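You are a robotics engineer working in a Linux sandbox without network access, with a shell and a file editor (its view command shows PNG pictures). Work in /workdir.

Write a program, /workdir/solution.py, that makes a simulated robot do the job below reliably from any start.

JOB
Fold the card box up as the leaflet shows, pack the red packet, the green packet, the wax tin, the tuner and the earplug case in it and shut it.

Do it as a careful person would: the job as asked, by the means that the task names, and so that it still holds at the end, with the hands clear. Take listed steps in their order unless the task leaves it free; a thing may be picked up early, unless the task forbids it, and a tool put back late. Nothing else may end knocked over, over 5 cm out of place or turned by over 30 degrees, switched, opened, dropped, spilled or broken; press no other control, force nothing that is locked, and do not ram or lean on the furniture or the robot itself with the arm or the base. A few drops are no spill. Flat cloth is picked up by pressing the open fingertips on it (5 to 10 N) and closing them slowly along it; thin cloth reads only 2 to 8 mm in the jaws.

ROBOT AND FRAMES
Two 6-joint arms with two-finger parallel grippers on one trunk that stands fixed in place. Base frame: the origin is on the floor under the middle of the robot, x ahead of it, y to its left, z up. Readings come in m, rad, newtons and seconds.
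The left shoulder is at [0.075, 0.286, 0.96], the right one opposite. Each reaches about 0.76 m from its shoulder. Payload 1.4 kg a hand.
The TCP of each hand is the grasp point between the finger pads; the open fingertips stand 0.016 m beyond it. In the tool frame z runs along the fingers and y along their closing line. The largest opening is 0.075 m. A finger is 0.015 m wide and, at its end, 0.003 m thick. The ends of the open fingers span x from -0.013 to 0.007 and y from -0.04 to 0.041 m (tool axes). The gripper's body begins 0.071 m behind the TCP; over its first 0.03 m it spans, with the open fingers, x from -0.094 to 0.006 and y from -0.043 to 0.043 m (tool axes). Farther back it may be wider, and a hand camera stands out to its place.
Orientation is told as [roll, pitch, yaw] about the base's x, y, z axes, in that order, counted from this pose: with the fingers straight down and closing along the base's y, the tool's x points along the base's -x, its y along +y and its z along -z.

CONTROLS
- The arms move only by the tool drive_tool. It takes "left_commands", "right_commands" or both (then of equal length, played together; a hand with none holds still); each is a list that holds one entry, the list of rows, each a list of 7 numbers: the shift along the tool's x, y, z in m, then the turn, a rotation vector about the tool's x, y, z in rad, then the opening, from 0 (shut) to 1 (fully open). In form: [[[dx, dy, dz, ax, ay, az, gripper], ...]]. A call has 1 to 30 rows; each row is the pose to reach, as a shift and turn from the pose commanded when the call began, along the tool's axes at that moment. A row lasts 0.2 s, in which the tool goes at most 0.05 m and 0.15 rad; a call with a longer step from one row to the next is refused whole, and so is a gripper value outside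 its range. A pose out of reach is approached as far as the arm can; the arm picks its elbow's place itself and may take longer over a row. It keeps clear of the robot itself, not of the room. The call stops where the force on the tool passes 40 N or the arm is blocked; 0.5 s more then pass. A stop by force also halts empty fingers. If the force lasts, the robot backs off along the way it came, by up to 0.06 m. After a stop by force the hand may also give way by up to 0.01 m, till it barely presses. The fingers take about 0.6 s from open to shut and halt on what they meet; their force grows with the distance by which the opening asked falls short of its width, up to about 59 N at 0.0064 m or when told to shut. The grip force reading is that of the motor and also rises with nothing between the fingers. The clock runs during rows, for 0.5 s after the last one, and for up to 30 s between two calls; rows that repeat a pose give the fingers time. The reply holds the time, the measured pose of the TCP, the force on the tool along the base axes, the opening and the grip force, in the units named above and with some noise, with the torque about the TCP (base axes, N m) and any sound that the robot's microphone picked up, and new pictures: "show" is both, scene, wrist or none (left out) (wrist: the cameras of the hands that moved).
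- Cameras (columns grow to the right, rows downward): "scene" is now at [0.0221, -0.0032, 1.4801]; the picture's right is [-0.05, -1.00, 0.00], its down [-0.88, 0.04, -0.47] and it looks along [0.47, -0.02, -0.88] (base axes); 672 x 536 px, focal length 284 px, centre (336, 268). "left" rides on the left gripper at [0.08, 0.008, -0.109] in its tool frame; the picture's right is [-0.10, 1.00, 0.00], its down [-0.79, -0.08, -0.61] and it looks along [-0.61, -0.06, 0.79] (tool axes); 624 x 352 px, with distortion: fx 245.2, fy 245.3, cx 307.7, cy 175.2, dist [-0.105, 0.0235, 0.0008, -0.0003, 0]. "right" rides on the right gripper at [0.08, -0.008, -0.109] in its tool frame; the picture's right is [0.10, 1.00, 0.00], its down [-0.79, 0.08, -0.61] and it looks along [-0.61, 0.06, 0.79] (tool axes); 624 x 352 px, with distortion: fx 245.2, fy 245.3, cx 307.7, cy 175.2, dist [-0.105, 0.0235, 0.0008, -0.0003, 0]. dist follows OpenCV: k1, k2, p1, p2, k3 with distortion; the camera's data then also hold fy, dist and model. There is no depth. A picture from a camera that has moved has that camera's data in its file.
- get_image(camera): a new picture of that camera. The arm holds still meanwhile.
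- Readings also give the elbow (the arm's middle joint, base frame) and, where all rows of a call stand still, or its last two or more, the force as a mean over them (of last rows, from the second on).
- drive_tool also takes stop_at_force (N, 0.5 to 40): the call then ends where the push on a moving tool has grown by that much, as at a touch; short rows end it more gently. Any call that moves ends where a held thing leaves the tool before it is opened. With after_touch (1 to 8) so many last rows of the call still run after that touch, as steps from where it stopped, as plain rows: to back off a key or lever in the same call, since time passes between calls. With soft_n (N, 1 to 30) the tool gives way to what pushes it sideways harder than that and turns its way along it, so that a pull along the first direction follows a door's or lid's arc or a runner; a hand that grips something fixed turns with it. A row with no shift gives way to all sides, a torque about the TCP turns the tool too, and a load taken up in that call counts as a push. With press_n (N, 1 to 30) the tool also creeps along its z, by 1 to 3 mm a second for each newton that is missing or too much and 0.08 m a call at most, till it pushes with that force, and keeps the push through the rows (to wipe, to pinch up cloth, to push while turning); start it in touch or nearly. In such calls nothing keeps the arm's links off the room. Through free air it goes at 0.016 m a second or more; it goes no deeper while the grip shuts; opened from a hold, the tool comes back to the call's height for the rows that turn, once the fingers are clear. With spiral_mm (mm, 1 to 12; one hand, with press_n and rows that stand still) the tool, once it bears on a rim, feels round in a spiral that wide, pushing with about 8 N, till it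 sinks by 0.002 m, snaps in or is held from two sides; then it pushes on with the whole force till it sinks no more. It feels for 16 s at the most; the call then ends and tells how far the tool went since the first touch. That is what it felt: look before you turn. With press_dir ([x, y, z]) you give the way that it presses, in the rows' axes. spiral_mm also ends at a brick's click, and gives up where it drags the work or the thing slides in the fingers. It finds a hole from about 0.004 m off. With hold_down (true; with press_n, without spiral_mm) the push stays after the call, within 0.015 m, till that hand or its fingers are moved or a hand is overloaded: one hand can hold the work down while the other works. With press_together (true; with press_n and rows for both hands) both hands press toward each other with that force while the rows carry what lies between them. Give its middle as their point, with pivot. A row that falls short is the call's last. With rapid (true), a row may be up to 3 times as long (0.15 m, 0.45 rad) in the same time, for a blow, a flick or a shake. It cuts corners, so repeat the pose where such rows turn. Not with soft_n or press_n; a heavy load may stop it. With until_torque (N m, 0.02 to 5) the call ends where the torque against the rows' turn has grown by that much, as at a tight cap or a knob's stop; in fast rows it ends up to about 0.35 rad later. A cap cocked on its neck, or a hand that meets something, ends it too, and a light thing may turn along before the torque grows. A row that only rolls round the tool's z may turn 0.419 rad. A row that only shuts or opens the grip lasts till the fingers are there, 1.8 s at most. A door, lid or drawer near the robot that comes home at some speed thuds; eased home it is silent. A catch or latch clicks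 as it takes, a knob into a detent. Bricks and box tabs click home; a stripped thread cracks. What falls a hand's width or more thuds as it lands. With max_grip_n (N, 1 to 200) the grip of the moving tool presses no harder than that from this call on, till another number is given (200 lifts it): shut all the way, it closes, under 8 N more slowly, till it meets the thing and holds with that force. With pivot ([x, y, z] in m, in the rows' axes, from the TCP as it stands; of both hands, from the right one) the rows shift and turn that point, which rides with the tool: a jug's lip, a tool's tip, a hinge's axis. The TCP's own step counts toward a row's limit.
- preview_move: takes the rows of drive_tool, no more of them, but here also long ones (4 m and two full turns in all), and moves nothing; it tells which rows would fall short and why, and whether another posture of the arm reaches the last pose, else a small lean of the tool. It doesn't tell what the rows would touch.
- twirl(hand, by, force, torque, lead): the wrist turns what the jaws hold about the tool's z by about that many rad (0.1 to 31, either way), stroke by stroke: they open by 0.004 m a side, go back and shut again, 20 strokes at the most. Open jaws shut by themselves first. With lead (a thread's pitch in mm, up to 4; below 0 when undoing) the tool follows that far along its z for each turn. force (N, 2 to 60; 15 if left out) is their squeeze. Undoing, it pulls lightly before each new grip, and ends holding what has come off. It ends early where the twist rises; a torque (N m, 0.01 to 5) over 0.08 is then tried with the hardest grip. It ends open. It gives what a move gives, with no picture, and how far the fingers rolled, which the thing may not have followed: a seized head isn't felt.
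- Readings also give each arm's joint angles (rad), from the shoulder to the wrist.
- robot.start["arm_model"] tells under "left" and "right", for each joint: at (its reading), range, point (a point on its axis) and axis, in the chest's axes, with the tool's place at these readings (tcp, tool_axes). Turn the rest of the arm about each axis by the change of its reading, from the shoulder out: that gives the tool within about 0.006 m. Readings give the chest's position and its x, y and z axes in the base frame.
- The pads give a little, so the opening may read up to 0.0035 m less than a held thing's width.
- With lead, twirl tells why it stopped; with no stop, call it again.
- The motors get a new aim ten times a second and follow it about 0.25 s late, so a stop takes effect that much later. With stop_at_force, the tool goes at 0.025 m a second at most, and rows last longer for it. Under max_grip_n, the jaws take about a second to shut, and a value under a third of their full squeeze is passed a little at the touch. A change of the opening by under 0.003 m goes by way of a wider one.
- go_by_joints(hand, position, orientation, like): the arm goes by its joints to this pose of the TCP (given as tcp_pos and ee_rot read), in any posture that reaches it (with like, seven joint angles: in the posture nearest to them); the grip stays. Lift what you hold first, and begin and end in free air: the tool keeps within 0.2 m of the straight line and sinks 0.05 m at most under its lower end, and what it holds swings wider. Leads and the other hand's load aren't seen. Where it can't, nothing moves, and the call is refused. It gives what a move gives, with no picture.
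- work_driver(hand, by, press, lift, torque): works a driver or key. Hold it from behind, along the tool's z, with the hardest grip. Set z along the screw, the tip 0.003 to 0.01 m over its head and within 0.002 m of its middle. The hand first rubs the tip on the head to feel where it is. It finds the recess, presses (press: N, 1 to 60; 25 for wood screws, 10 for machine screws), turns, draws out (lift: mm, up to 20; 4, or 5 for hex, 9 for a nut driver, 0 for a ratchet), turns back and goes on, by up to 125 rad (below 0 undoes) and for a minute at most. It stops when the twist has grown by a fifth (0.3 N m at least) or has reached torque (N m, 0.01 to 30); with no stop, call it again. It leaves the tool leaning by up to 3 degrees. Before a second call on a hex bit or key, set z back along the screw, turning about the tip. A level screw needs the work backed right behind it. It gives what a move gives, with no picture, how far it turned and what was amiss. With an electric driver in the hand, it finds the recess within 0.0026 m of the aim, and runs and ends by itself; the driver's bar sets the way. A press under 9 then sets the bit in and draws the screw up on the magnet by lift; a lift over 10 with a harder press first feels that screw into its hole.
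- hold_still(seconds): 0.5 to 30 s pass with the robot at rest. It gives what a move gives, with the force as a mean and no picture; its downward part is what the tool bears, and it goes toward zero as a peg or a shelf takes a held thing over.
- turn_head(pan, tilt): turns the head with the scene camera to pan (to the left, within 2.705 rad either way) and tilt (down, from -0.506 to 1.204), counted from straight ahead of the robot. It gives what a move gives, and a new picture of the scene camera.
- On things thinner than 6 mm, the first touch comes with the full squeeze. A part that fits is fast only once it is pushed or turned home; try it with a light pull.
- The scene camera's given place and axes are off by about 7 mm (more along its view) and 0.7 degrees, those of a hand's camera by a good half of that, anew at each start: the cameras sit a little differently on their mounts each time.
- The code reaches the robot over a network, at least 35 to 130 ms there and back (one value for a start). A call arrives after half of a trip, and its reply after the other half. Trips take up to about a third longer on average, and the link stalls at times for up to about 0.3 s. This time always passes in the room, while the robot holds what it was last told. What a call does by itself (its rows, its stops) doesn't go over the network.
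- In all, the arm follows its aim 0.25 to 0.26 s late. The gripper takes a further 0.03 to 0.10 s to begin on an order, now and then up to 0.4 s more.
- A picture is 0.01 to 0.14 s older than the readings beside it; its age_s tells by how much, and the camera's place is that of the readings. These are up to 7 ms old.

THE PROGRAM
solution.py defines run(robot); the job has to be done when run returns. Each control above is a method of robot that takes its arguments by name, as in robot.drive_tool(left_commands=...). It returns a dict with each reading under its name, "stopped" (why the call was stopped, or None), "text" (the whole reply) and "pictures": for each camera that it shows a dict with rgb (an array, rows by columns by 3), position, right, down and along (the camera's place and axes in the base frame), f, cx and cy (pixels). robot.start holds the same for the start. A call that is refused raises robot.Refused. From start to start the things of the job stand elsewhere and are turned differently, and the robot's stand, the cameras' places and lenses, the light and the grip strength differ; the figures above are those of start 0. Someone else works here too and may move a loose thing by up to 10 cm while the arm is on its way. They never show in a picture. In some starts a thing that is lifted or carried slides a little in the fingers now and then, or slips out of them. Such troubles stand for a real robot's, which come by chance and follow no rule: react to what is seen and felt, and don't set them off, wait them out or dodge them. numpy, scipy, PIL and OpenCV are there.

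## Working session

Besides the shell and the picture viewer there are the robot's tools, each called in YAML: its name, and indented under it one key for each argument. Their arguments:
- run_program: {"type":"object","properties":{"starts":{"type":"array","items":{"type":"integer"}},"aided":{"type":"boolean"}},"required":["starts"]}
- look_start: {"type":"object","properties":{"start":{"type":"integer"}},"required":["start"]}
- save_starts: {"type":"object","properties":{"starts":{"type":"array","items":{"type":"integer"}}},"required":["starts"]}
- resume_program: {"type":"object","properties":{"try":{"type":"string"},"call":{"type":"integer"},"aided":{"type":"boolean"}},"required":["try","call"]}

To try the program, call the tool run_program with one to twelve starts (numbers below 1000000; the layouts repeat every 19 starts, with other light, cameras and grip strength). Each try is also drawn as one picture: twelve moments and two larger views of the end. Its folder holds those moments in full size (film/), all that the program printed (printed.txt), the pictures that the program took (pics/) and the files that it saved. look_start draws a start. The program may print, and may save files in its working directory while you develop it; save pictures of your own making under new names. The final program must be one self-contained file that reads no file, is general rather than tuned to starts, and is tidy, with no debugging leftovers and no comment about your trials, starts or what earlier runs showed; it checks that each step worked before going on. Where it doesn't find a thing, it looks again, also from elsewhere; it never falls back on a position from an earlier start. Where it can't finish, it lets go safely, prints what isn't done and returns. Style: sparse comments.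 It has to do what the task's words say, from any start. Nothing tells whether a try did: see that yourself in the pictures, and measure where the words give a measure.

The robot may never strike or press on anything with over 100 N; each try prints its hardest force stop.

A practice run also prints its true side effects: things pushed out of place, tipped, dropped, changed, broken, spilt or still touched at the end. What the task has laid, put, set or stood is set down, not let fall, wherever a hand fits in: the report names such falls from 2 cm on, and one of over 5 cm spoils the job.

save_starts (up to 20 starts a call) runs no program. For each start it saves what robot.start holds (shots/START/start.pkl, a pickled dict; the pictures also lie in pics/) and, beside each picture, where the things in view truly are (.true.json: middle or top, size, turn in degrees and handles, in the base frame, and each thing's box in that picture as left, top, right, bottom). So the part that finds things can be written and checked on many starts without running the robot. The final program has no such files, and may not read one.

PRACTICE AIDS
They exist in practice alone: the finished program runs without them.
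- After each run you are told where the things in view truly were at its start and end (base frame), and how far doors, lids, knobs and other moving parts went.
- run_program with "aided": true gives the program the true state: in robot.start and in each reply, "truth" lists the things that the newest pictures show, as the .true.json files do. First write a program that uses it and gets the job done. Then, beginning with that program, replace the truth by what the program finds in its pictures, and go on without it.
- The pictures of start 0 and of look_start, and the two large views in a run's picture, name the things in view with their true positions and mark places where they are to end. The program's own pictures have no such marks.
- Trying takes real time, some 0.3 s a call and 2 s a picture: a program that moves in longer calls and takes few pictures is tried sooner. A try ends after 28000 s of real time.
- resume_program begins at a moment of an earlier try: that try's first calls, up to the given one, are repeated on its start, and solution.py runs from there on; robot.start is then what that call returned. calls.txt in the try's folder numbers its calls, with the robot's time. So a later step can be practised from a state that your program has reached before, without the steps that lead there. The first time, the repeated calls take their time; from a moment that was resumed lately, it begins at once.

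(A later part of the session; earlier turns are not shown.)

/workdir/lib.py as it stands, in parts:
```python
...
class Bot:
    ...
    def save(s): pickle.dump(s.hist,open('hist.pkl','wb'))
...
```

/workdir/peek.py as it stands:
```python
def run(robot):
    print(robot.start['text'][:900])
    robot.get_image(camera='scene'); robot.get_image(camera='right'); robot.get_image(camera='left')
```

View /workdir/runs/134_start707/film.png

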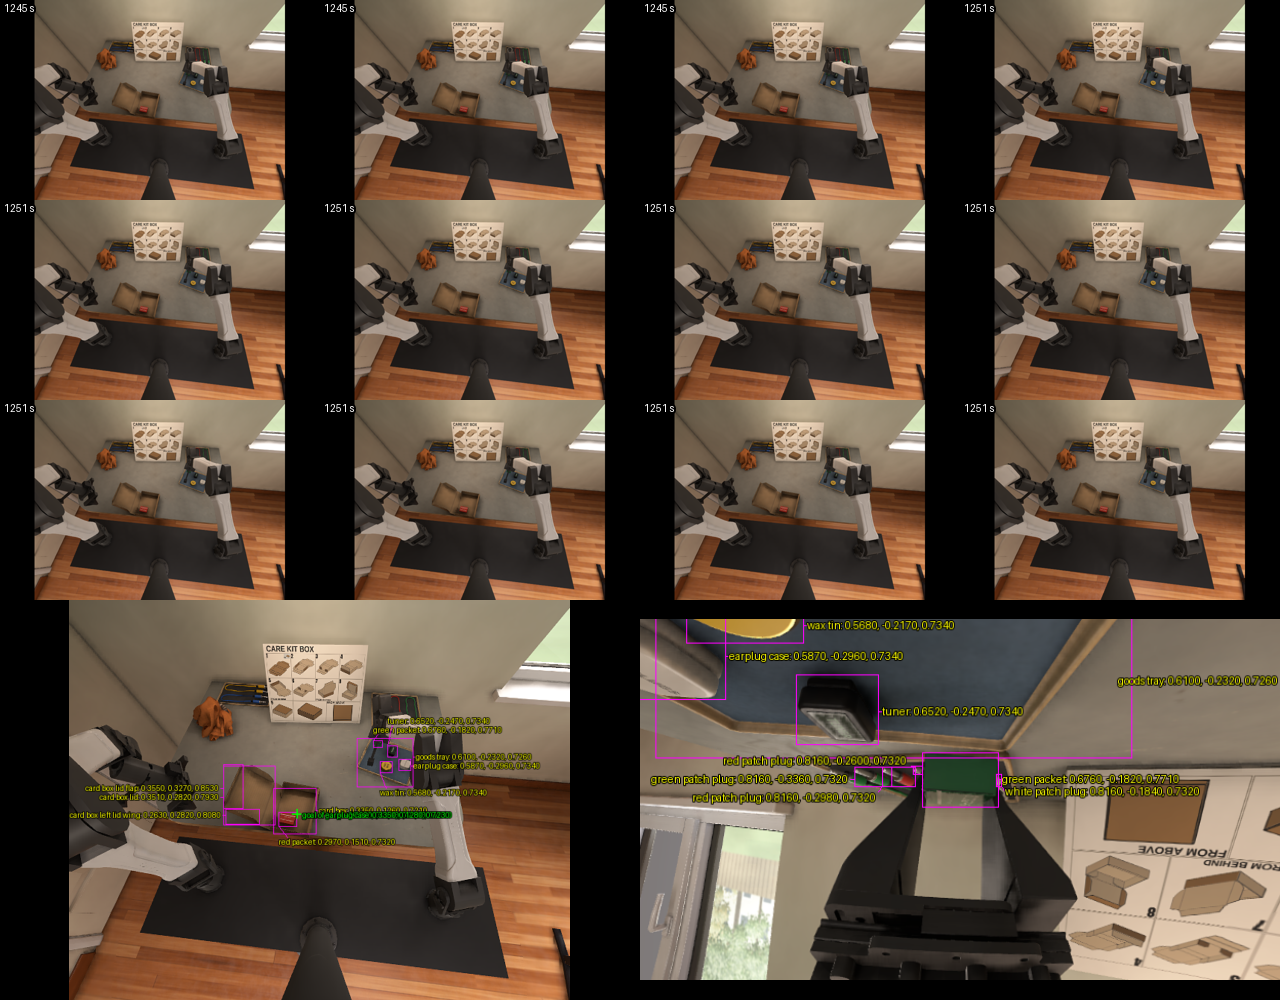

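```bash
cd /workdir && ls runs/134_start707/pics runs/134_start707/film | tail -22; python - <<'E'
from PIL import Image
import glob
fs=sorted(glob.glob('runs/134_start707/pics/*.png'))[-3:]
print(fs)
ims=[Image.open(f) for f in fs]+[Image.open('runs/132_start707/pics/482_scene.png')]
W=Image.new('RGB',(1344,890))
W.paste(ims[0],(0,0));W.paste(ims[3],(672,0));W.paste(ims[1],(0,538));W.paste(ims[2],(672,538))
W.save('view/t707.png')
E
```

```text
runs/134_start707/film:
00_1245s.png
01_1245s.png
02_1245s.png
03_1251s.png
04_1251s.png
05_1251s.png
06_1251s.png
07_1251s.png
08_1251s.png
09_1251s.png
10_1251s.png
11_1251s.png

runs/134_start707/pics:
511_scene.json
511_scene.png
512_right.json
512_right.png
513_left.json
513_left.png
['runs/134_start707/pics/511_scene.png', 'runs/134_start707/pics/512_right.png', 'runs/134_start707/pics/513_left.png']
```

View /workdir/view/t707.png

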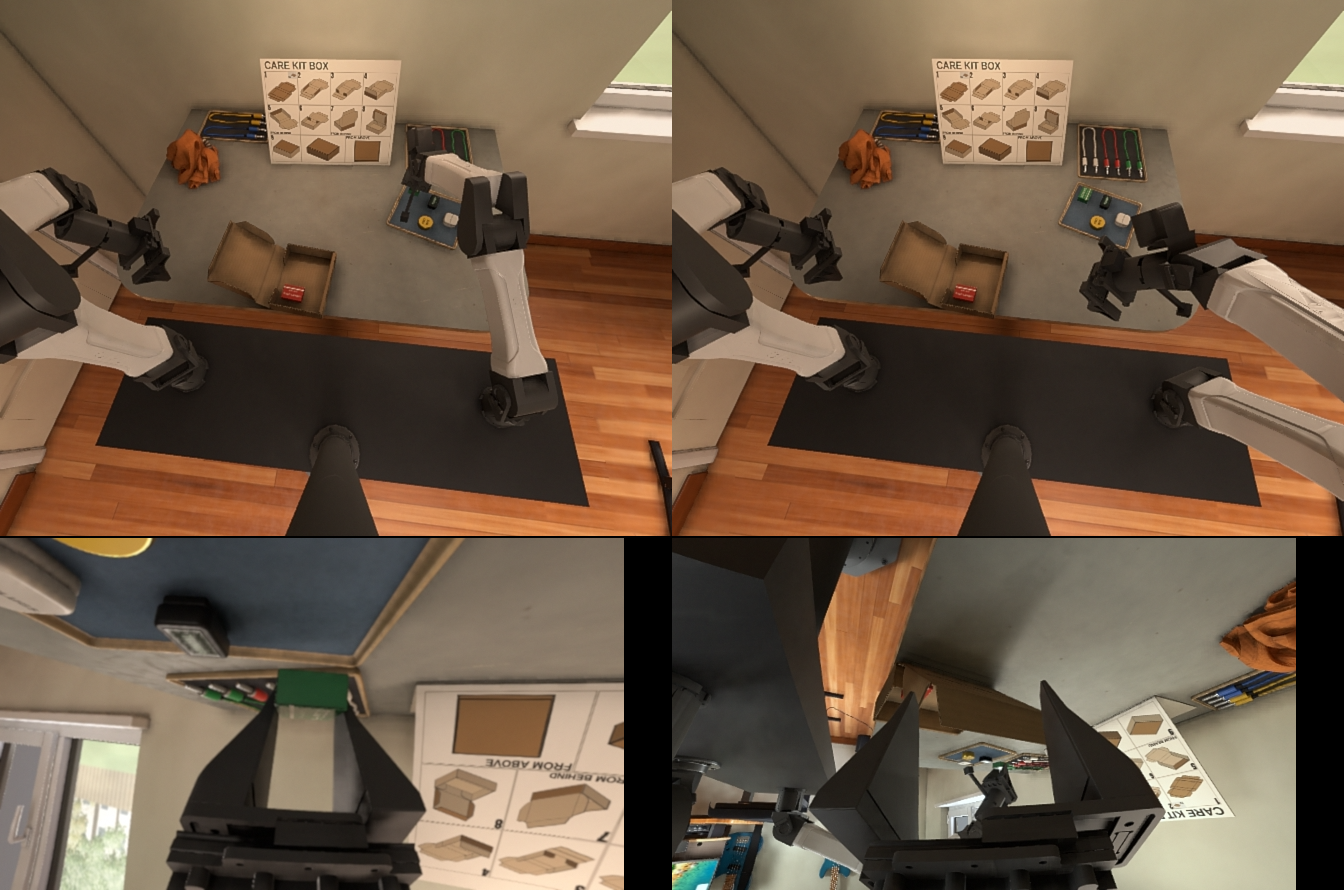

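```bash
cd /workdir && cp peek.py solution.py
```

```text
(no output)
```

resume_program:
  try: "132_start707"
  call: 456

```text
start 707: the program ran to its end; ended at 1257 s after 3 calls; force stops 0; side effects: spare screws is still touched; picture: runs/135_start707/film.png
truly, at the start (base frame, m): card box middle [0.444, 0.169, 0.721], turned -102.0 degrees; red packet middle [0.593, -0.152, 0.734], turned -20.0 degrees; card box inside top [0.446, 0.169, 0.723], turned -102.0 degrees; green packet middle [0.677, -0.182, 0.734], turned -20.0 degrees; wax tin middle [0.568, -0.217, 0.734], turned -20.0 degrees; tuner middle [0.652, -0.247, 0.734], turned -20.0 degrees; earplug case middle [0.587, -0.296, 0.734], turned -20.0 degrees; card box right front ear middle [0.326, 0.077, 0.721], turned to -0.0 degrees (shut 90.0, open 0.0); card box front wall middle [0.352, 0.188, 0.721], turned to -0.0 degrees (shut 90.0, open 0.0); card box wall top middle [0.326, 0.193, 0.721], turned to -0.0 degrees (shut 90.0, open 0.0); card box right side middle [0.421, 0.057, 0.721], turned to 0.0 degrees (shut 90.0, open 0.0); card box inner wall middle [0.301, 0.198, 0.721], turned to 0.0 degrees (shut 90.0, open 0.0); card box right back ear middle [0.513, 0.038, 0.721], turned to 0.0 degrees (shut 90.0, open 0.0); card box left front ear middle [0.372, 0.3, 0.721], turned to -0.0 degrees (shut 90.0, open 0.0); card box back wall middle [0.536, 0.15, 0.721], turned to -0.0 degrees (shut 90.0, open 0.0); card box left side middle [0.467, 0.281, 0.721], turned to 0.0 degrees (shut 90.0, open 0.0)
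truly, at the end (base frame, m): card box middle [0.335, 0.126, 0.721], turned -6.0 degrees; red packet middle [0.297, 0.151, 0.732], turned 84.0 degrees; card box inside top [0.335, 0.128, 0.723], turned -6.0 degrees; green packet middle [0.433, 0.079, 0.793], turned 62.0 degrees; tuner middle [0.643, -0.211, 0.734], turned -18.0 degrees; card box right side middle [0.426, 0.117, 0.744], turned to 89.2 degrees (shut 90.0, open 0.0); card box wall top middle [0.328, 0.058, 0.767], turned to 90.4 degrees (shut 90.0, open 0.0); card box inner wall middle [0.328, 0.062, 0.744], turned to 88.7 degrees (shut 90.0, open 0.0); card box front wall middle [0.327, 0.054, 0.744], turned to 89.3 degrees (shut 90.0, open 0.0); card box right back ear middle [0.408, 0.187, 0.744], turned to 89.7 degrees (shut 90.0, open 0.0); card box lid flap middle [0.355, 0.327, 0.853], turned to 69.3 degrees (shut 90.0, open 0.0); card box left lid wing middle [0.263, 0.282, 0.808], turned to 90.2 degrees (shut 90.0, open 0.0); card box back wall middle [0.344, 0.214, 0.736], turned to 40.2 degrees (shut 90.0, open 0.0); card box right lid wing middle [0.436, 0.265, 0.808], turned to 89.8 degrees (shut 90.0, open 0.0); card box lid middle [0.351, 0.282, 0.793], turned to -0.3 degrees (shut 90.0, open 0.0); card box left side middle [0.243, 0.135, 0.744], turned to 89.2 degrees (shut 90.0, open 0.0)
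truly, parts that move: card box right front ear turns from 90 (shut) to 0 (open) degrees: -0 at the start, -0 to -0 on the way, -0 at the end; card box front wall turns from 90 (shut) to 0 (open) degrees: -0 at the start, -0 to 89.3 on the way, 89.3 at the end; card box wall top turns from 90 (shut) to 0 (open) degrees: -0 at the start, -0 to 90.4 on the way, 90.4 at the end; card box right side turns from 90 (shut) to 0 (open) degrees: 0 at the start, 0 to 89.2 on the way, 89.2 at the end; card box inner wall turns from 90 (shut) to 0 (open) degrees: 0 at the start, 0 to 88.7 on the way, 88.7 at the end; card box right back ear turns from 90 (shut) to 0 (open) degrees: 0 at the start, 0 to 89.7 on the way, 89.7 at the end; card box left front ear turns from 90 (shut) to 0 (open) degrees: -0 at the start, -0 to -0 on the way, -0 at the end; card box back wall turns from 90 (shut) to 0 (open) degrees: -0 at the start, -0 to 40.2 on the way, 40.2 at the end
t: 1257.1
left_tcp_pos: [0.2725, 0.4259, 0.9004]
left_ee_rot: [-0.007, -0.487, -0.99]
left_wrist_force: [-0.1, 0.1, -0.1]
left_wrist_torque: [-0.02, 0.02, -0.01]
left_finger_gap: 0.0748
left_gripper_force: 0.0
left_joint angles: [-0.693, -0.016, 0.0, 2.159, 1.066, 1.089, -1.702]
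left_elbow: [0.0709, 0.3127, 1.2206]
right_tcp_pos: [0.4387, 0.0696, 0.794]
right_ee_rot: [0.032, -0.73, 1.088]
right_wrist_force: [-2.6, -2.0, -0.4]
right_wrist_torque: [0.0, 0.01, -0.06]
right_finger_gap: 0.0334
right_gripper_force: 21.0
right_joint angles: [0.709, 0.771, 0.0, 1.649, 0.038, 1.292, -0.291]
right_elbow: [0.2138, -0.1661, 1.1481]
right joints allow a turn about the tool's z of: [2.443, -1.745]
chest position: [-0.0, 0.0001, 0.9603]
chest axes: [[1.0, 0.0, 0.0], [0.0, 1.0, 0.0], [0.0, 0.0, 1.0]]
head pan, tilt: [0.099, 1.1]
```

```bash
cd /workdir && cp good/v7.py solution.py
```

```text
(no output)
```

```bash
cd /workdir && cmp solution.py good/v7.py && echo same
```

```text
same
```

run_program:
  starts: [715,716,717,718,719,720,721]

```text
start 715: the program ran to its end; ended at 1543 s after 602 calls; force stops 0; side effects: none; picture: runs/136_start715/film.png
truly, at the start (base frame, m): card box middle [0.393, 0.236, 0.721], turned -80.0 degrees; red packet middle [0.514, -0.126, 0.734], turned -71.0 degrees; card box inside top [0.395, 0.236, 0.723], turned -80.0 degrees; green packet middle [0.543, -0.21, 0.734], turned -71.0 degrees; wax tin middle [0.448, -0.147, 0.734], turned -71.0 degrees; tuner middle [0.476, -0.232, 0.734], turned -71.0 degrees; earplug case middle [0.398, -0.211, 0.734], turned -71.0 degrees; card box right front ear middle [0.317, 0.108, 0.721], turned to -0.0 degrees (shut 90.0, open 0.0); card box right side middle [0.412, 0.124, 0.721], turned to 0.0 degrees (shut 90.0, open 0.0); card box front wall middle [0.3, 0.221, 0.721], turned to -0.0 degrees (shut 90.0, open 0.0); card box wall top middle [0.275, 0.216, 0.721], turned to -0.0 degrees (shut 90.0, open 0.0); card box inner wall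 middle [0.25, 0.212, 0.721], turned to 0.0 degrees (shut 90.0, open 0.0); card box right back ear middle [0.504, 0.139, 0.721], turned to 0.0 degrees (shut 90.0, open 0.0); card box back wall middle [0.486, 0.252, 0.721], turned to -0.0 degrees (shut 90.0, open 0.0); card box left front ear middle [0.279, 0.333, 0.721], turned to -0.0 degrees (shut 90.0, open 0.0); card box left side middle [0.374, 0.349, 0.721], turned to 0.0 degrees (shut 90.0, open 0.0)
truly, at the end (base frame, m): card box inside top [0.329, 0.123, 0.723], turned -8.0 degrees; card box wall top middle [0.319, 0.053, 0.766], turned to 90.9 degrees (shut 90.0, open 0.0); goods tray middle [0.462, -0.189, 0.726], turned -71.0 degrees; card box front wall middle [0.319, 0.05, 0.744], turned to 89.3 degrees (shut 90.0, open 0.0); card box inner wall middle [0.32, 0.057, 0.744], turned to 88.2 degrees (shut 90.0, open 0.0); card box back wall middle [0.338, 0.193, 0.744], turned to 87.3 degrees (shut 90.0, open 0.0); card box lid flap middle [0.32, 0.061, 0.745], turned to 85.5 degrees (shut 90.0, open 0.0); card box lid middle [0.329, 0.128, 0.765], turned to 94.1 degrees (shut 90.0, open 0.0); card box left lid wing middle [0.243, 0.137, 0.748], turned to 90.0 degrees (shut 90.0, open 0.0); card box left side middle [0.238, 0.133, 0.744], turned to 89.4 degrees (shut 90.0, open 0.0); card box right side middle [0.419, 0.108, 0.744], turned to 89.4 degrees (shut 90.0, open 0.0)
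truly, parts that move: card box right front ear turns from 90 (shut) to 0 (open) degrees: -0 at the start, -5.6 to 123 on the way, 89.6 at the end; card box right side turns from 90 (shut) to 0 (open) degrees: 0 at the start, 0 to 138.4 on the way, 89.4 at the end; card box front wall turns from 90 (shut) to 0 (open) degrees: -0 at the start, -0.2 to 93.9 on the way, 89.3 at the end; card box wall top turns from 90 (shut) to 0 (open) degrees: -0 at the start, -0 to 119.1 on the way, 90.9 at the end; card box inner wall turns from 90 (shut) to 0 (open) degrees: 0 at the start, 0 to 109.4 on the way, 88.2 at the end; card box right back ear turns from 90 (shut) to 0 (open) degrees: 0 at the start, -5.8 to 148.6 on the way, 89.4 at the end; card box back wall turns from 90 (shut) to 0 (open) degrees: -0 at the start, -1.4 to 90.6 on the way, 87.3 at the end; card box left front ear turns from 90 (shut) to 0 (open) degrees: -0 at the start, -5.9 to 130.6 on the way, 89.6 at the end
The box is folded, packed and shut.

start 716: the program ran to its end; ended at 1538 s after 573 calls; force stops 0; side effects: none; picture: runs/136_start716/film.png
truly, at the start (base frame, m): card box middle [0.37, 0.085, 0.721], turned -83.0 degrees; red packet middle [0.399, -0.206, 0.734], turned -14.0 degrees; card box inside top [0.371, 0.085, 0.723], turned -83.0 degrees; green packet middle [0.485, -0.228, 0.734], turned -14.0 degrees; wax tin middle [0.379, -0.273, 0.734], turned -14.0 degrees; tuner middle [0.466, -0.295, 0.734], turned -14.0 degrees; earplug case middle [0.406, -0.35, 0.734], turned -14.0 degrees; card box front wall middle [0.276, 0.073, 0.721], turned to -0.0 degrees (shut 90.0, open 0.0); card box wall top middle [0.25, 0.069, 0.721], turned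 to -0.0 degrees (shut 90.0, open 0.0); card box right front ear middle [0.288, -0.041, 0.721], turned to -0.0 degrees (shut 90.0, open 0.0); card box inner wall middle [0.225, 0.066, 0.721], turned to 0.0 degrees (shut 90.0, open 0.0); card box right side middle [0.384, -0.029, 0.721], turned to 0.0 degrees (shut 90.0, open 0.0); goods tray middle [0.423, -0.284, 0.726], turned -14.0 degrees; card box left front ear middle [0.259, 0.185, 0.721], turned to -0.0 degrees (shut 90.0, open 0.0); card box left side middle [0.355, 0.198, 0.721], turned to 0.0 degrees (shut 90.0, open 0.0); card box back wall middle [0.463, 0.096, 0.721], turned to -0.0 degrees (shut 90.0, open 0.0)
truly, at the end (base frame, m): card box inside top [0.339, 0.128, 0.723], turned -7.0 degrees; goods tray middle [0.423, -0.284, 0.726], turned -14.0 degrees; card box wall top middle [0.331, 0.058, 0.767], turned to 90.3 degrees (shut 90.0, open 0.0); card box back wall middle [0.347, 0.198, 0.744], turned to 87.3 degrees (shut 90.0, open 0.0); card box front wall middle [0.33, 0.055, 0.744], turned to 89.3 degrees (shut 90.0, open 0.0); card box inner wall middle [0.331, 0.062, 0.744], turned to 88.8 degrees (shut 90.0, open 0.0); card box lid flap middle [0.331, 0.066, 0.744], turned to 85.1 degrees (shut 90.0, open 0.0); card box left lid wing middle [0.252, 0.141, 0.747], turned to 89.5 degrees (shut 90.0, open 0.0); card box lid middle [0.339, 0.133, 0.764], turned to 94.5 degrees (shut 90.0, open 0.0); card box left side middle [0.247, 0.137, 0.744], turned to 89.5 degrees (shut 90.0, open 0.0); card box right side middle [0.43, 0.116, 0.744], turned to 89.5 degrees (shut 90.0, open 0.0); orange t-shirt middle [0.648, 0.522, 0.755], its own corners (two of the hem, then the upper outer ends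) [[0.653, 0.602, 0.722], [0.671, 0.527, 0.721], [0.55, 0.506, 0.721], [0.721, 0.582, 0.723]], the middle of its top edge [0.596, 0.43, 0.722], 17% lying open
truly, parts that move: card box front wall turns from 90 (shut) to 0 (open) degrees: -0 at the start, -0.2 to 94.3 on the way, 89.3 at the end; card box wall top turns from 90 (shut) to 0 (open) degrees: -0 at the start, -0 to 113.1 on the way, 90.3 at the end; card box right front ear turns from 90 (shut) to 0 (open) degrees: -0 at the start, -6 to 128.1 on the way, 89.6 at the end; card box inner wall turns from 90 (shut) to 0 (open) degrees: 0 at the start, 0 to 110.9 on the way, 88.8 at the end; card box right side turns from 90 (shut) to 0 (open) degrees: 0 at the start, 0 to 138.6 on the way, 89.5 at the end; card box left front ear turns from 90 (shut) to 0 (open) degrees: -0 at the start, -5.6 to 131.6 on the way, 89.6 at the end; card box left side turns from 90 (shut) to 0 (open) degrees: 0 at the start, 0 to 138.4 on the way, 89.5 at the end; card box back wall turns from 90 (shut) to 0 (open) degrees: -0 at the start, -1.4 to 90.7 on the way, 87.3 at the end
The box is folded, packed and shut.

start 717: the program ran to its end; ended at 1534 s after 580 calls; force stops 0; side effects: none; picture: runs/136_start717/film.png
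truly, at the start (base frame, m): card box middle [0.35, 0.199, 0.721], turned -63.0 degrees; red packet middle [0.359, -0.051, 0.734], turned -24.0 degrees; card box inside top [0.352, 0.2, 0.723], turned -63.0 degrees; green packet middle [0.44, -0.087, 0.734], turned -24.0 degrees; wax tin middle [0.329, -0.114, 0.734], turned -24.0 degrees; tuner middle [0.411, -0.151, 0.734], turned -24.0 degrees; earplug case middle [0.343, -0.195, 0.734], turned -24.0 degrees; card box front wall middle [0.267, 0.156, 0.721], turned to -0.0 degrees (shut 90.0, open 0.0); card box wall top middle [0.244, 0.144, 0.721], turned to -0.0 degrees (shut 90.0, open 0.0); card box inner wall middle [0.221, 0.132, 0.721], turned to 0.0 degrees (shut 90.0, open 0.0); card box right front ear middle [0.317, 0.054, 0.721], turned to -0.0 degrees (shut 90.0, open 0.0); card box right side middle [0.403, 0.098, 0.721], turned to 0.0 degrees (shut 90.0, open 0.0); goods tray middle [0.37, -0.132, 0.726], turned -24.0 degrees; card box left front ear middle [0.212, 0.256, 0.721], turned to -0.0 degrees (shut 90.0, open 0.0); card box left side middle [0.298, 0.301, 0.721], turned to 0.0 degrees (shut 90.0, open 0.0); card box back wall middle [0.434, 0.243, 0.721], turned to -0.0 degrees (shut 90.0, open 0.0)
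truly, at the end (base frame, m): card box inside top [0.348, 0.13, 0.723], turned -5.0 degrees; goods tray middle [0.37, -0.133, 0.726], turned -24.0 degrees; card box back wall middle [0.355, 0.201, 0.744], turned to 87.4 degrees (shut 90.0, open 0.0); card box wall top middle [0.341, 0.06, 0.766], turned to 90.7 degrees (shut 90.0, open 0.0); card box front wall middle [0.341, 0.057, 0.744], turned to 89.4 degrees (shut 90.0, open 0.0); card box inner wall middle [0.342, 0.064, 0.744], turned to 88.4 degrees (shut 90.0, open 0.0); card box lid flap middle [0.342, 0.068, 0.743], turned to 84.4 degrees (shut 90.0, open 0.0); card box left lid wing middle [0.261, 0.142, 0.747], turned to 88.5 degrees (shut 90.0, open 0.0); card box lid middle [0.349, 0.135, 0.764], turned to 95.1 degrees (shut 90.0, open 0.0); card box left side middle [0.257, 0.137, 0.744], turned to 89.7 degrees (shut 90.0, open 0.0); card box right side middle [0.439, 0.119, 0.744], turned to 89.7 degrees (shut 90.0, open 0.0); orange t-shirt middle [0.648, 0.622, 0.755], its own corners (two of the hem, then the upper outer ends) [[0.653, 0.702, 0.722], [0.671, 0.627, 0.721], [0.55, 0.605, 0.721], [0.721, 0.682, 0.723]], the middle of its top edge [0.596, 0.53, 0.722], 17% lying open
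truly, parts that move: card box front wall turns from 90 (shut) to 0 (open) degrees: -0 at the start, -0.4 to 94.2 on the way, 89.4 at the end; card box wall top turns from 90 (shut) to 0 (open) degrees: -0 at the start, -0 to 112.8 on the way, 90.7 at the end; card box inner wall turns from 90 (shut) to 0 (open) degrees: 0 at the start, -0.8 to 111.2 on the way, 88.4 at the end; card box right front ear turns from 90 (shut) to 0 (open) degrees: -0 at the start, -5.9 to 119.8 on the way, 89.6 at the end; card box right side turns from 90 (shut) to 0 (open) degrees: 0 at the start, 0 to 138.6 on the way, 89.7 at the end; card box left front ear turns from 90 (shut) to 0 (open) degrees: -0 at the start, -5.7 to 125.9 on the way, 89.6 at the end; card box left side turns from 90 (shut) to 0 (open) degrees: 0 at the start, -0.1 to 138.5 on the way, 89.7 at the end; card box back wall turns from 90 (shut) to 0 (open) degrees: -0 at the start, -1.8 to 90.7 on the way, 87.4 at the end
The box is folded, packed and shut.

start 718: the program ran to its end; ended at 1483 s after 573 calls; force stops 0; side effects: none; picture: runs/136_start718/film.png
truly, at the start (base frame, m): card box middle [0.49, 0.204, 0.721], turned -14.0 degrees; red packet middle [0.369, -0.111, 0.734], turned 41.0 degrees; card box inside top [0.491, 0.205, 0.723], turned -14.0 degrees; green packet middle [0.436, -0.053, 0.734], turned 41.0 degrees; wax tin middle [0.413, -0.165, 0.734], turned 41.0 degrees; tuner middle [0.481, -0.107, 0.734], turned 41.0 degrees; earplug case middle [0.491, -0.187, 0.734], turned 41.0 degrees; card box left front ear middle [0.356, 0.138, 0.721], turned to -0.0 degrees (shut 90.0, open 0.0); card box left side middle [0.38, 0.232, 0.721], turned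 to 0.0 degrees (shut 90.0, open 0.0); card box inner wall middle [0.454, 0.063, 0.721], turned to 0.0 degrees (shut 90.0, open 0.0); card box wall top middle [0.46, 0.087, 0.721], turned to -0.0 degrees (shut 90.0, open 0.0); card box front wall middle [0.467, 0.112, 0.721], turned to -0.0 degrees (shut 90.0, open 0.0); card box left back ear middle [0.403, 0.323, 0.721], turned to 0.0 degrees (shut 90.0, open 0.0); goods tray middle [0.447, -0.136, 0.726], turned 41.0 degrees; card box right front ear middle [0.576, 0.081, 0.721], turned to -0.0 degrees (shut 90.0, open 0.0); card box back wall middle [0.514, 0.295, 0.721], turned to -0.0 degrees (shut 90.0, open 0.0)
truly, at the end (base frame, m): card box middle [0.329, 0.119, 0.721], turned -6.0 degrees; card box inside top [0.329, 0.12, 0.723], turned -6.0 degrees; card box wall top middle [0.322, 0.05, 0.766], turned to 91.4 degrees (shut 90.0, open 0.0); card box front wall middle [0.321, 0.047, 0.744], turned to 89.4 degrees (shut 90.0, open 0.0); goods tray middle [0.447, -0.136, 0.726], turned 41.0 degrees; card box inner wall middle [0.322, 0.054, 0.744], turned to 87.7 degrees (shut 90.0, open 0.0); card box lid flap middle [0.322, 0.059, 0.743], turned to 84.6 degrees (shut 90.0, open 0.0); card box back wall middle [0.336, 0.191, 0.744], turned to 87.4 degrees (shut 90.0, open 0.0); card box lid middle [0.329, 0.126, 0.764], turned to 94.9 degrees (shut 90.0, open 0.0); card box left side middle [0.238, 0.128, 0.744], turned to 89.7 degrees (shut 90.0, open 0.0); card box left lid wing middle [0.243, 0.132, 0.747], turned to 89.6 degrees (shut 90.0, open 0.0); card box right side middle [0.42, 0.109, 0.744], turned to 89.7 degrees (shut 90.0, open 0.0); orange t-shirt middle [0.648, 0.672, 0.755], its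 own corners (two of the hem, then the upper outer ends) [[0.653, 0.752, 0.722], [0.671, 0.677, 0.721], [0.55, 0.655, 0.721], [0.721, 0.732, 0.723]], the middle of its top edge [0.596, 0.58, 0.722], 17% lying open
truly, parts that move: card box left front ear turns from 90 (shut) to 0 (open) degrees: -0 at the start, -5.5 to 123.7 on the way, 89.6 at the end; card box left side turns from 90 (shut) to 0 (open) degrees: 0 at the start, 0 to 138.4 on the way, 89.7 at the end; card box inner wall turns from 90 (shut) to 0 (open) degrees: 0 at the start, 0 to 109.6 on the way, 87.7 at the end; card box wall top turns from 90 (shut) to 0 (open) degrees: -0 at the start, -0 to 116.6 on the way, 91.4 at the end; card box front wall turns from 90 (shut) to 0 (open) degrees: -0 at the start, -0.2 to 94 on the way, 89.4 at the end; card box left back ear turns from 90 (shut) to 0 (open) degrees: 0 at the start, -5.7 to 160.5 on the way, 89.7 at the end; card box right front ear turns from 90 (shut) to 0 (open) degrees: -0 at the start, -5.5 to 124.3 on the way, 89.6 at the end; card box back wall turns from 90 (shut) to 0 (open) degrees: -0 at the start, -1.6 to 90.7 on the way, 87.4 at the end
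The box is folded, packed and shut.

start 719: the program ran to its end; ended at 1634 s after 612 calls; force stops 0; side effects: none; picture: runs/136_start719/film.png
truly, at the start (base frame, m): card box middle [0.463, 0.27, 0.721], turned 9.0 degrees; red packet middle [0.438, -0.123, 0.734], turned 15.0 degrees; card box inside top [0.463, 0.272, 0.723], turned 9.0 degrees; green packet middle [0.524, -0.101, 0.734], turned 15.0 degrees; wax tin middle [0.453, -0.192, 0.734], turned 15.0 degrees; tuner middle [0.54, -0.169, 0.734], turned 15.0 degrees; earplug case middle [0.514, -0.246, 0.734], turned 15.0 degrees; card box left front ear middle [0.365, 0.157, 0.721], turned to -0.0 degrees (shut 90.0, open 0.0); card box left side middle [0.35, 0.252, 0.721], turned to 0.0 degrees (shut 90.0, open 0.0); card box inner wall middle [0.485, 0.126, 0.721], turned to 0.0 degrees (shut 90.0, open 0.0); card box wall top middle [0.481, 0.151, 0.721], turned to -0.0 degrees (shut 90.0, open 0.0); card box front wall middle [0.477, 0.177, 0.721], turned to -0.0 degrees (shut 90.0, open 0.0); card box left back ear middle [0.336, 0.345, 0.721], turned to 0.0 degrees (shut 90.0, open 0.0); card box right front ear middle [0.59, 0.192, 0.721], turned to -0.0 degrees (shut 90.0, open 0.0); card box back wall middle [0.448, 0.363, 0.721], turned to -0.0 degrees (shut 90.0, open 0.0); card box right side middle [0.576, 0.287, 0.721], turned to 0.0 degrees (shut 90.0, open 0.0)
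truly, at the end (base frame, m): card box inside top [0.311, 0.122, 0.723], turned -6.0 degrees; card box wall top middle [0.304, 0.053, 0.766], turned to 91.6 degrees (shut 90.0, open 0.0); card box front wall middle [0.304, 0.049, 0.744], turned to 89.4 degrees (shut 90.0, open 0.0); card box inner wall middle [0.305, 0.056, 0.744], turned to 87.5 degrees (shut 90.0, open 0.0); card box back wall middle [0.318, 0.193, 0.744], turned to 87.4 degrees (shut 90.0, open 0.0); card box lid flap middle [0.305, 0.061, 0.743], turned to 84.5 degrees (shut 90.0, open 0.0); goods tray middle [0.497, -0.18, 0.726], turned 15.0 degrees; card box lid middle [0.312, 0.128, 0.764], turned to 95.1 degrees (shut 90.0, open 0.0); card box left lid wing middle [0.225, 0.134, 0.747], turned to 89.5 degrees (shut 90.0, open 0.0); card box left side middle [0.22, 0.13, 0.744], turned to 89.7 degrees (shut 90.0, open 0.0); card box right side middle [0.402, 0.112, 0.744], turned to 89.7 degrees (shut 90.0, open 0.0)
truly, parts that move: card box left front ear turns from 90 (shut) to 0 (open) degrees: -0 at the start, -6.1 to 122.8 on the way, 89.6 at the end; card box left side turns from 90 (shut) to 0 (open) degrees: 0 at the start, 0 to 138.8 on the way, 89.7 at the end; card box inner wall turns from 90 (shut) to 0 (open) degrees: 0 at the start, 0 to 110.6 on the way, 87.5 at the end; card box wall top turns from 90 (shut) to 0 (open) degrees: -0 at the start, -0 to 119.9 on the way, 91.6 at the end; card box front wall turns from 90 (shut) to 0 (open) degrees: -0 at the start, -0.2 to 93.4 on the way, 89.4 at the end; card box left back ear turns from 90 (shut) to 0 (open) degrees: 0 at the start, -6.3 to 156.8 on the way, 89.7 at the end; card box right front ear turns from 90 (shut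) to 0 (open) degrees: -0 at the start, -6 to 126.3 on the way, 89.6 at the end; card box back wall turns from 90 (shut) to 0 (open) degrees: -0 at the start, -1.7 to 90.7 on the way, 87.4 at the end
The box is folded, packed and shut.

start 720: the program ran to its end; ended at 1630 s after 605 calls; force stops 0; side effects: none; picture: runs/136_start720/film.png
truly, at the start (base frame, m): card box middle [0.404, 0.243, 0.721], turned 14.0 degrees; red packet middle [0.384, -0.209, 0.734], turned 3.0 degrees; card box inside top [0.404, 0.244, 0.723], turned 14.0 degrees; green packet middle [0.473, -0.204, 0.734], turned 3.0 degrees; wax tin middle [0.386, -0.279, 0.734], turned 3.0 degrees; tuner middle [0.476, -0.274, 0.734], turned 3.0 degrees; earplug case middle [0.435, -0.344, 0.734], turned 3.0 degrees; card box left front ear middle [0.317, 0.122, 0.721], turned to -0.0 degrees (shut 90.0, open 0.0); card box wall top middle [0.433, 0.126, 0.721], turned to -0.0 degrees (shut 90.0, open 0.0); card box inner wall middle [0.439, 0.101, 0.721], turned to 0.0 degrees (shut 90.0, open 0.0); card box front wall middle [0.427, 0.151, 0.721], turned to -0.0 degrees (shut 90.0, open 0.0); card box left side middle [0.293, 0.215, 0.721], turned to 0.0 degrees (shut 90.0, open 0.0); goods tray middle [0.431, -0.276, 0.726], turned 3.0 degrees; card box left back ear middle [0.271, 0.306, 0.721], turned to 0.0 degrees (shut 90.0, open 0.0); card box right front ear middle [0.538, 0.176, 0.721], turned to -0.0 degrees (shut 90.0, open 0.0); card box back wall middle [0.382, 0.334, 0.721], turned to -0.0 degrees (shut 90.0, open 0.0)
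truly, at the end (base frame, m): card box middle [0.315, 0.122, 0.721], turned -8.0 degrees; card box inside top [0.315, 0.123, 0.723], turned -8.0 degrees; card box wall top middle [0.305, 0.054, 0.766], turned to 91.6 degrees (shut 90.0, open 0.0); card box front wall middle [0.305, 0.051, 0.744], turned to 89.4 degrees (shut 90.0, open 0.0); card box inner wall middle [0.306, 0.058, 0.744], turned to 87.5 degrees (shut 90.0, open 0.0); card box lid flap middle [0.307, 0.062, 0.743], turned to 84.5 degrees (shut 90.0, open 0.0); goods tray middle [0.431, -0.276, 0.726], turned 3.0 degrees; card box back wall middle [0.326, 0.194, 0.744], turned to 87.4 degrees (shut 90.0, open 0.0); card box lid middle [0.316, 0.129, 0.764], turned to 95.1 degrees (shut 90.0, open 0.0); card box left side middle [0.225, 0.135, 0.744], turned to 89.7 degrees (shut 90.0, open 0.0); card box left lid wing middle [0.23, 0.139, 0.747], turned to 90.0 degrees (shut 90.0, open 0.0); card box right side middle [0.406, 0.109, 0.744], turned to 89.7 degrees (shut 90.0, open 0.0); orange t-shirt middle [0.648, 0.572, 0.755], its own corners (two of the hem, then the upper outer ends) [[0.653, 0.652, 0.722], [0.671, 0.577, 0.721], [0.55, 0.555, 0.721], [0.721, 0.632, 0.723]], the middle of its top edge [0.596, 0.48, 0.722], 17% lying open
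truly, parts that move: card box left front ear turns from 90 (shut) to 0 (open) degrees: -0 at the start, -6.2 to 122.9 on the way, 89.6 at the end; card box wall top turns from 90 (shut) to 0 (open) degrees: -0 at the start, -0 to 119.5 on the way, 91.6 at the end; card box inner wall turns from 90 (shut) to 0 (open) degrees: 0 at the start, 0 to 109.1 on the way, 87.5 at the end; card box front wall turns from 90 (shut) to 0 (open) degrees: -0 at the start, -0.2 to 94.1 on the way, 89.4 at the end; card box left side turns from 90 (shut) to 0 (open) degrees: 0 at the start, 0 to 138.8 on the way, 89.7 at the end; card box left back ear turns from 90 (shut) to 0 (open) degrees: 0 at the start, -6.4 to 165.4 on the way, 89.7 at the end; card box right front ear turns from 90 (shut) to 0 (open) degrees: -0 at the start, -5.9 to 120 on the way, 89.6 at the end; card box back wall turns from 90 (shut) to 0 (open) degrees: -0 at the start, -1.5 to 90.7 on the way, 87.4 at the end
The box is folded, packed and shut.

start 721: the program ran to its end; ended at 1439 s after 569 calls; force stops 0; side effects: none; picture: runs/136_start721/film.png
truly, at the start (base frame, m): card box middle [0.393, 0.095, 0.721], turned -110.0 degrees; red packet middle [0.432, -0.2, 0.734], turned -105.0 degrees; card box inside top [0.394, 0.094, 0.723], turned -110.0 degrees; green packet middle [0.409, -0.286, 0.734], turned -105.0 degrees; wax tin middle [0.365, -0.18, 0.734], turned -105.0 degrees; tuner middle [0.342, -0.267, 0.734], turned -105.0 degrees; earplug case middle [0.288, -0.206, 0.734], turned -105.0 degrees; card box right front ear middle [0.263, 0.02, 0.721], turned to -0.0 degrees (shut 90.0, open 0.0); card box right side middle [0.354, -0.013, 0.721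], turned to 0.0 degrees (shut 90.0, open 0.0); card box front wall middle [0.304, 0.127, 0.721], turned to -0.0 degrees (shut 90.0, open 0.0); card box wall top middle [0.28, 0.135, 0.721], turned to -0.0 degrees (shut 90.0, open 0.0); goods tray middle [0.353, -0.223, 0.726], turned -105.0 degrees; card box inner wall middle [0.256, 0.144, 0.721], turned to 0.0 degrees (shut 90.0, open 0.0); card box right back ear middle [0.442, -0.044, 0.721], turned to 0.0 degrees (shut 90.0, open 0.0); card box back wall middle [0.481, 0.063, 0.721], turned to -0.0 degrees (shut 90.0, open 0.0); card box left front ear middle [0.34, 0.235, 0.721], turned to -0.0 degrees (shut 90.0, open 0.0)
truly, at the end (base frame, m): card box middle [0.328, 0.125, 0.721], turned -6.0 degrees; card box inside top [0.328, 0.127, 0.723], turned -6.0 degrees; goods tray middle [0.353, -0.223, 0.726], turned -105.0 degrees; card box wall top middle [0.32, 0.057, 0.766], turned to 92.8 degrees (shut 90.0, open 0.0); card box front wall middle [0.32, 0.054, 0.744], turned to 89.4 degrees (shut 90.0, open 0.0); card box inner wall middle [0.321, 0.061, 0.744], turned to 86.3 degrees (shut 90.0, open 0.0); card box lid flap middle [0.321, 0.066, 0.742], turned to 84.2 degrees (shut 90.0, open 0.0); card box back wall middle [0.335, 0.198, 0.744], turned to 87.4 degrees (shut 90.0, open 0.0); card box lid middle [0.328, 0.133, 0.763], turned to 95.4 degrees (shut 90.0, open 0.0); card box left lid wing middle [0.241, 0.14, 0.746], turned to 88.8 degrees (shut 90.0, open 0.0); card box left side middle [0.237, 0.135, 0.744], turned to 89.7 degrees (shut 90.0, open 0.0); card box right side middle [0.419, 0.116, 0.744], turned to 89.7 degrees (shut 90.0, open 0.0); orange t-shirt middle [0.648, 0.472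, 0.755], its own corners (two of the hem, then the upper outer ends) [[0.653, 0.552, 0.722], [0.671, 0.477, 0.721], [0.549, 0.455, 0.721], [0.721, 0.532, 0.723]], the middle of its top edge [0.596, 0.38, 0.722], 17% lying open
truly, parts that move: card box right front ear turns from 90 (shut) to 0 (open) degrees: -0 at the start, -5.3 to 122.2 on the way, 89.6 at the end; card box right side turns from 90 (shut) to 0 (open) degrees: 0 at the start, -0.1 to 138.2 on the way, 89.7 at the end; card box front wall turns from 90 (shut) to 0 (open) degrees: -0 at the start, -0.2 to 93.7 on the way, 89.4 at the end; card box wall top turns from 90 (shut) to 0 (open) degrees: -0 at the start, -0 to 116.9 on the way, 92.8 at the end; card box inner wall turns from 90 (shut) to 0 (open) degrees: 0 at the start, 0 to 109.8 on the way, 86.3 at the end; card box right back ear turns from 90 (shut) to 0 (open) degrees: 0 at the start, -5.5 to 146 on the way, 89.4 at the end; card box back wall turns from 90 (shut) to 0 (open) degrees: -0 at the start, -1.5 to 90.6 on the way, 87.4 at the end; card box left front ear turns from 90 (shut) to 0 (open) degrees: -0 at the start, -6.1 to 129.6 on the way, 89.6 at the end
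The box is folded, packed and shut.
```

```bash
cd /workdir && cat ends.py && python ends.py 136 && cmp solution.py good/v7.py && echo same && grep -n '#' solution.py | cut -c1-170; grep -nE 'open\(|pickle|truth|print\(' solution.py
```

```text
import sys,glob,json,numpy as np
from PIL import Image,ImageDraw
runs=sorted(glob.glob(f'runs/{sys.argv[1]}_start*'))
def crop(f,p,r,size=250):
    j=json.load(open(f[:-3]+'json')); d=np.array(p)-j['position']
    z=d@j['along']; fx=j.get('f',j.get('fx'))
    u=j['cx']+fx*(d@j['right'])/z; v=j['cy']+fx*(d@j['down'])/z
    return Image.open(f).convert('RGB').crop((int(u-r),int(v-r),int(u+r),int(v+r))).resize((size,size),Image.LANCZOS)
m=Image.new('RGB',(1500,250*((len(runs)+1)//2)))
for i,d in enumerate(runs):
    key=lambda f:int(f.split('/')[-1].split('_')[0])
    sc=sorted(glob.glob(d+'/pics/*_scene.png'),key=key); rt=sorted(glob.glob(d+'/pics/*_right.png'),key=key)
    p=(.325,.13,.745)
    for k,im in enumerate((crop(sc[-2],p,50),crop(sc[-1],p,50),crop(rt[-1],p,85).rotate(180))):
        ImageDraw.Draw(im).text((3,3),d.split('start')[-1],fill=(255,255,0))
        m.paste(im,((i%2)*750+k*250,(i//2)*250))
m.save('view/ends.png')
same
73:    # joint offsets, base shift, base tilt, sag of the joints, camera shift, camera turn
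203:# place, heading and lean of a parked hand
333:            # After a stop only a move by joints makes the commanded pose known again.
800:    # A flap that is in but not right down shows as a band of the front wall's shade.
1149:        # A raised lid is dipped while its flaps are bent, so that the box bears on the table.
1259:            # A fingertip on the narrow top strip would leave all of the bend to the next crease.
1275:        # A crease that has given is soft, and too hard a push then slides off the flap.
1309:            # A light grip keeps the tabs over their slots while it drags the inner wall down.
1331:            # Once its crease has given, the inner wall would spring up edge on between wide jaws.
1485:        # The rear finger comes down clear of the hinge before it closes up to the back wall.
1528:# length and width of each thing to pack, and its place in the box (mm)
1599:        # Its display may glare, so its rim and sides count most.
1734:            # Packed things lie in the walls' shade, so a faint sighting does not count for those.
1759:            # The front wall may hide a thing in the box from this camera.
1014:                print(f'{what}: {trouble}')
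1077:                print(trouble)
1821:        print('The box is folded, packed and shut.')
1824:        print(f"Gave up at: {reason}. Not done: {', '.join(stages)}.")
```

View /workdir/view/ends.png

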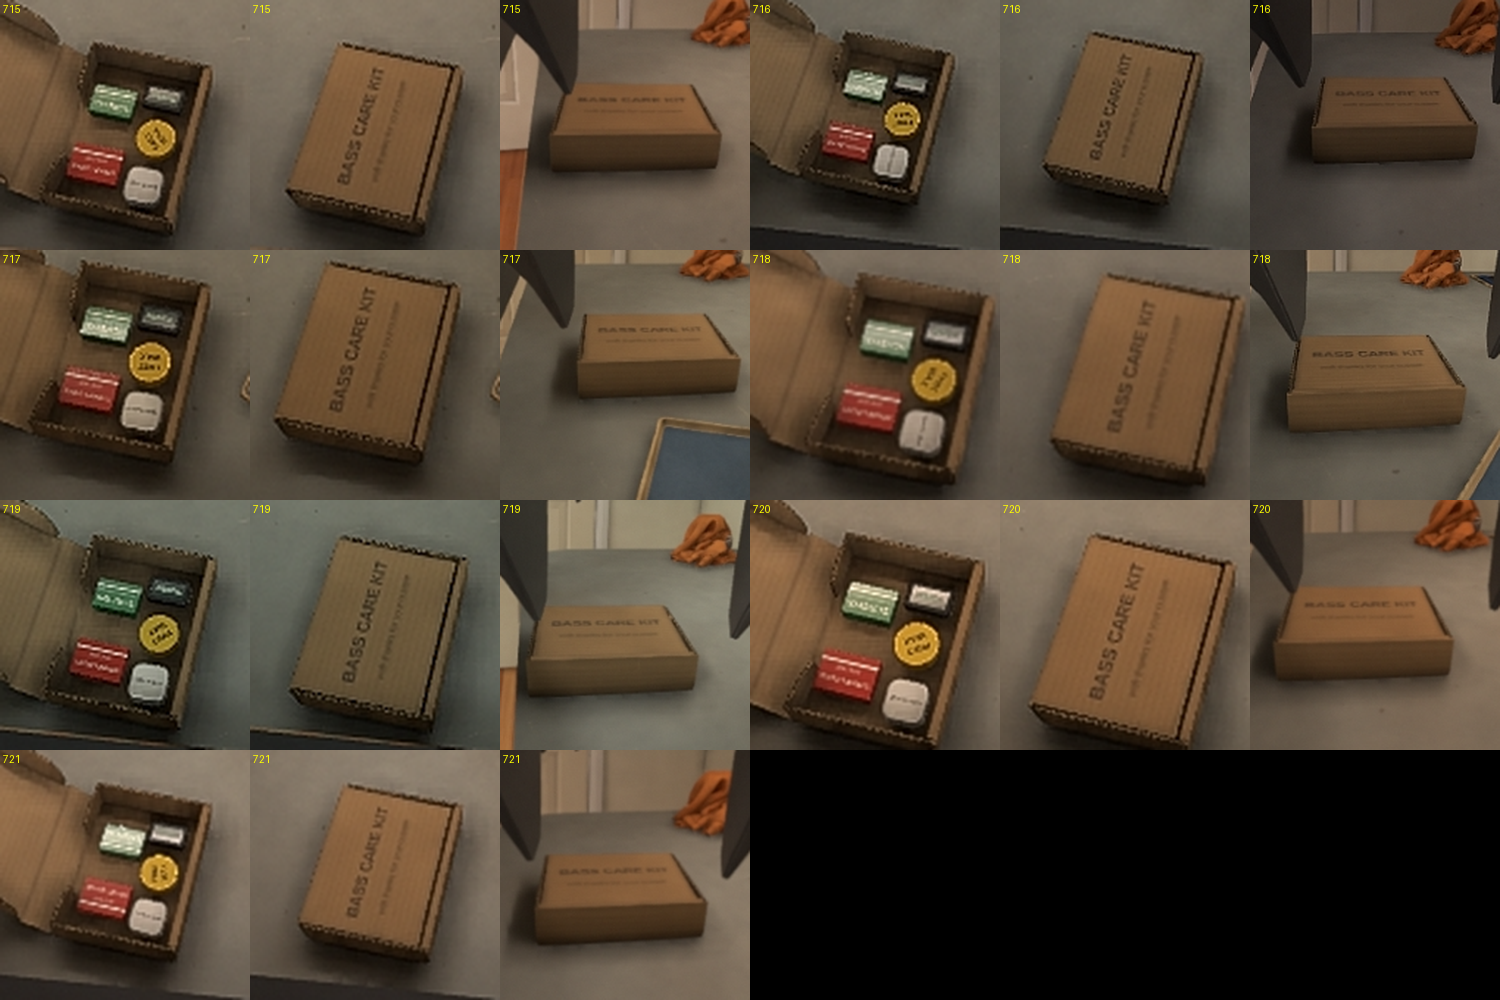

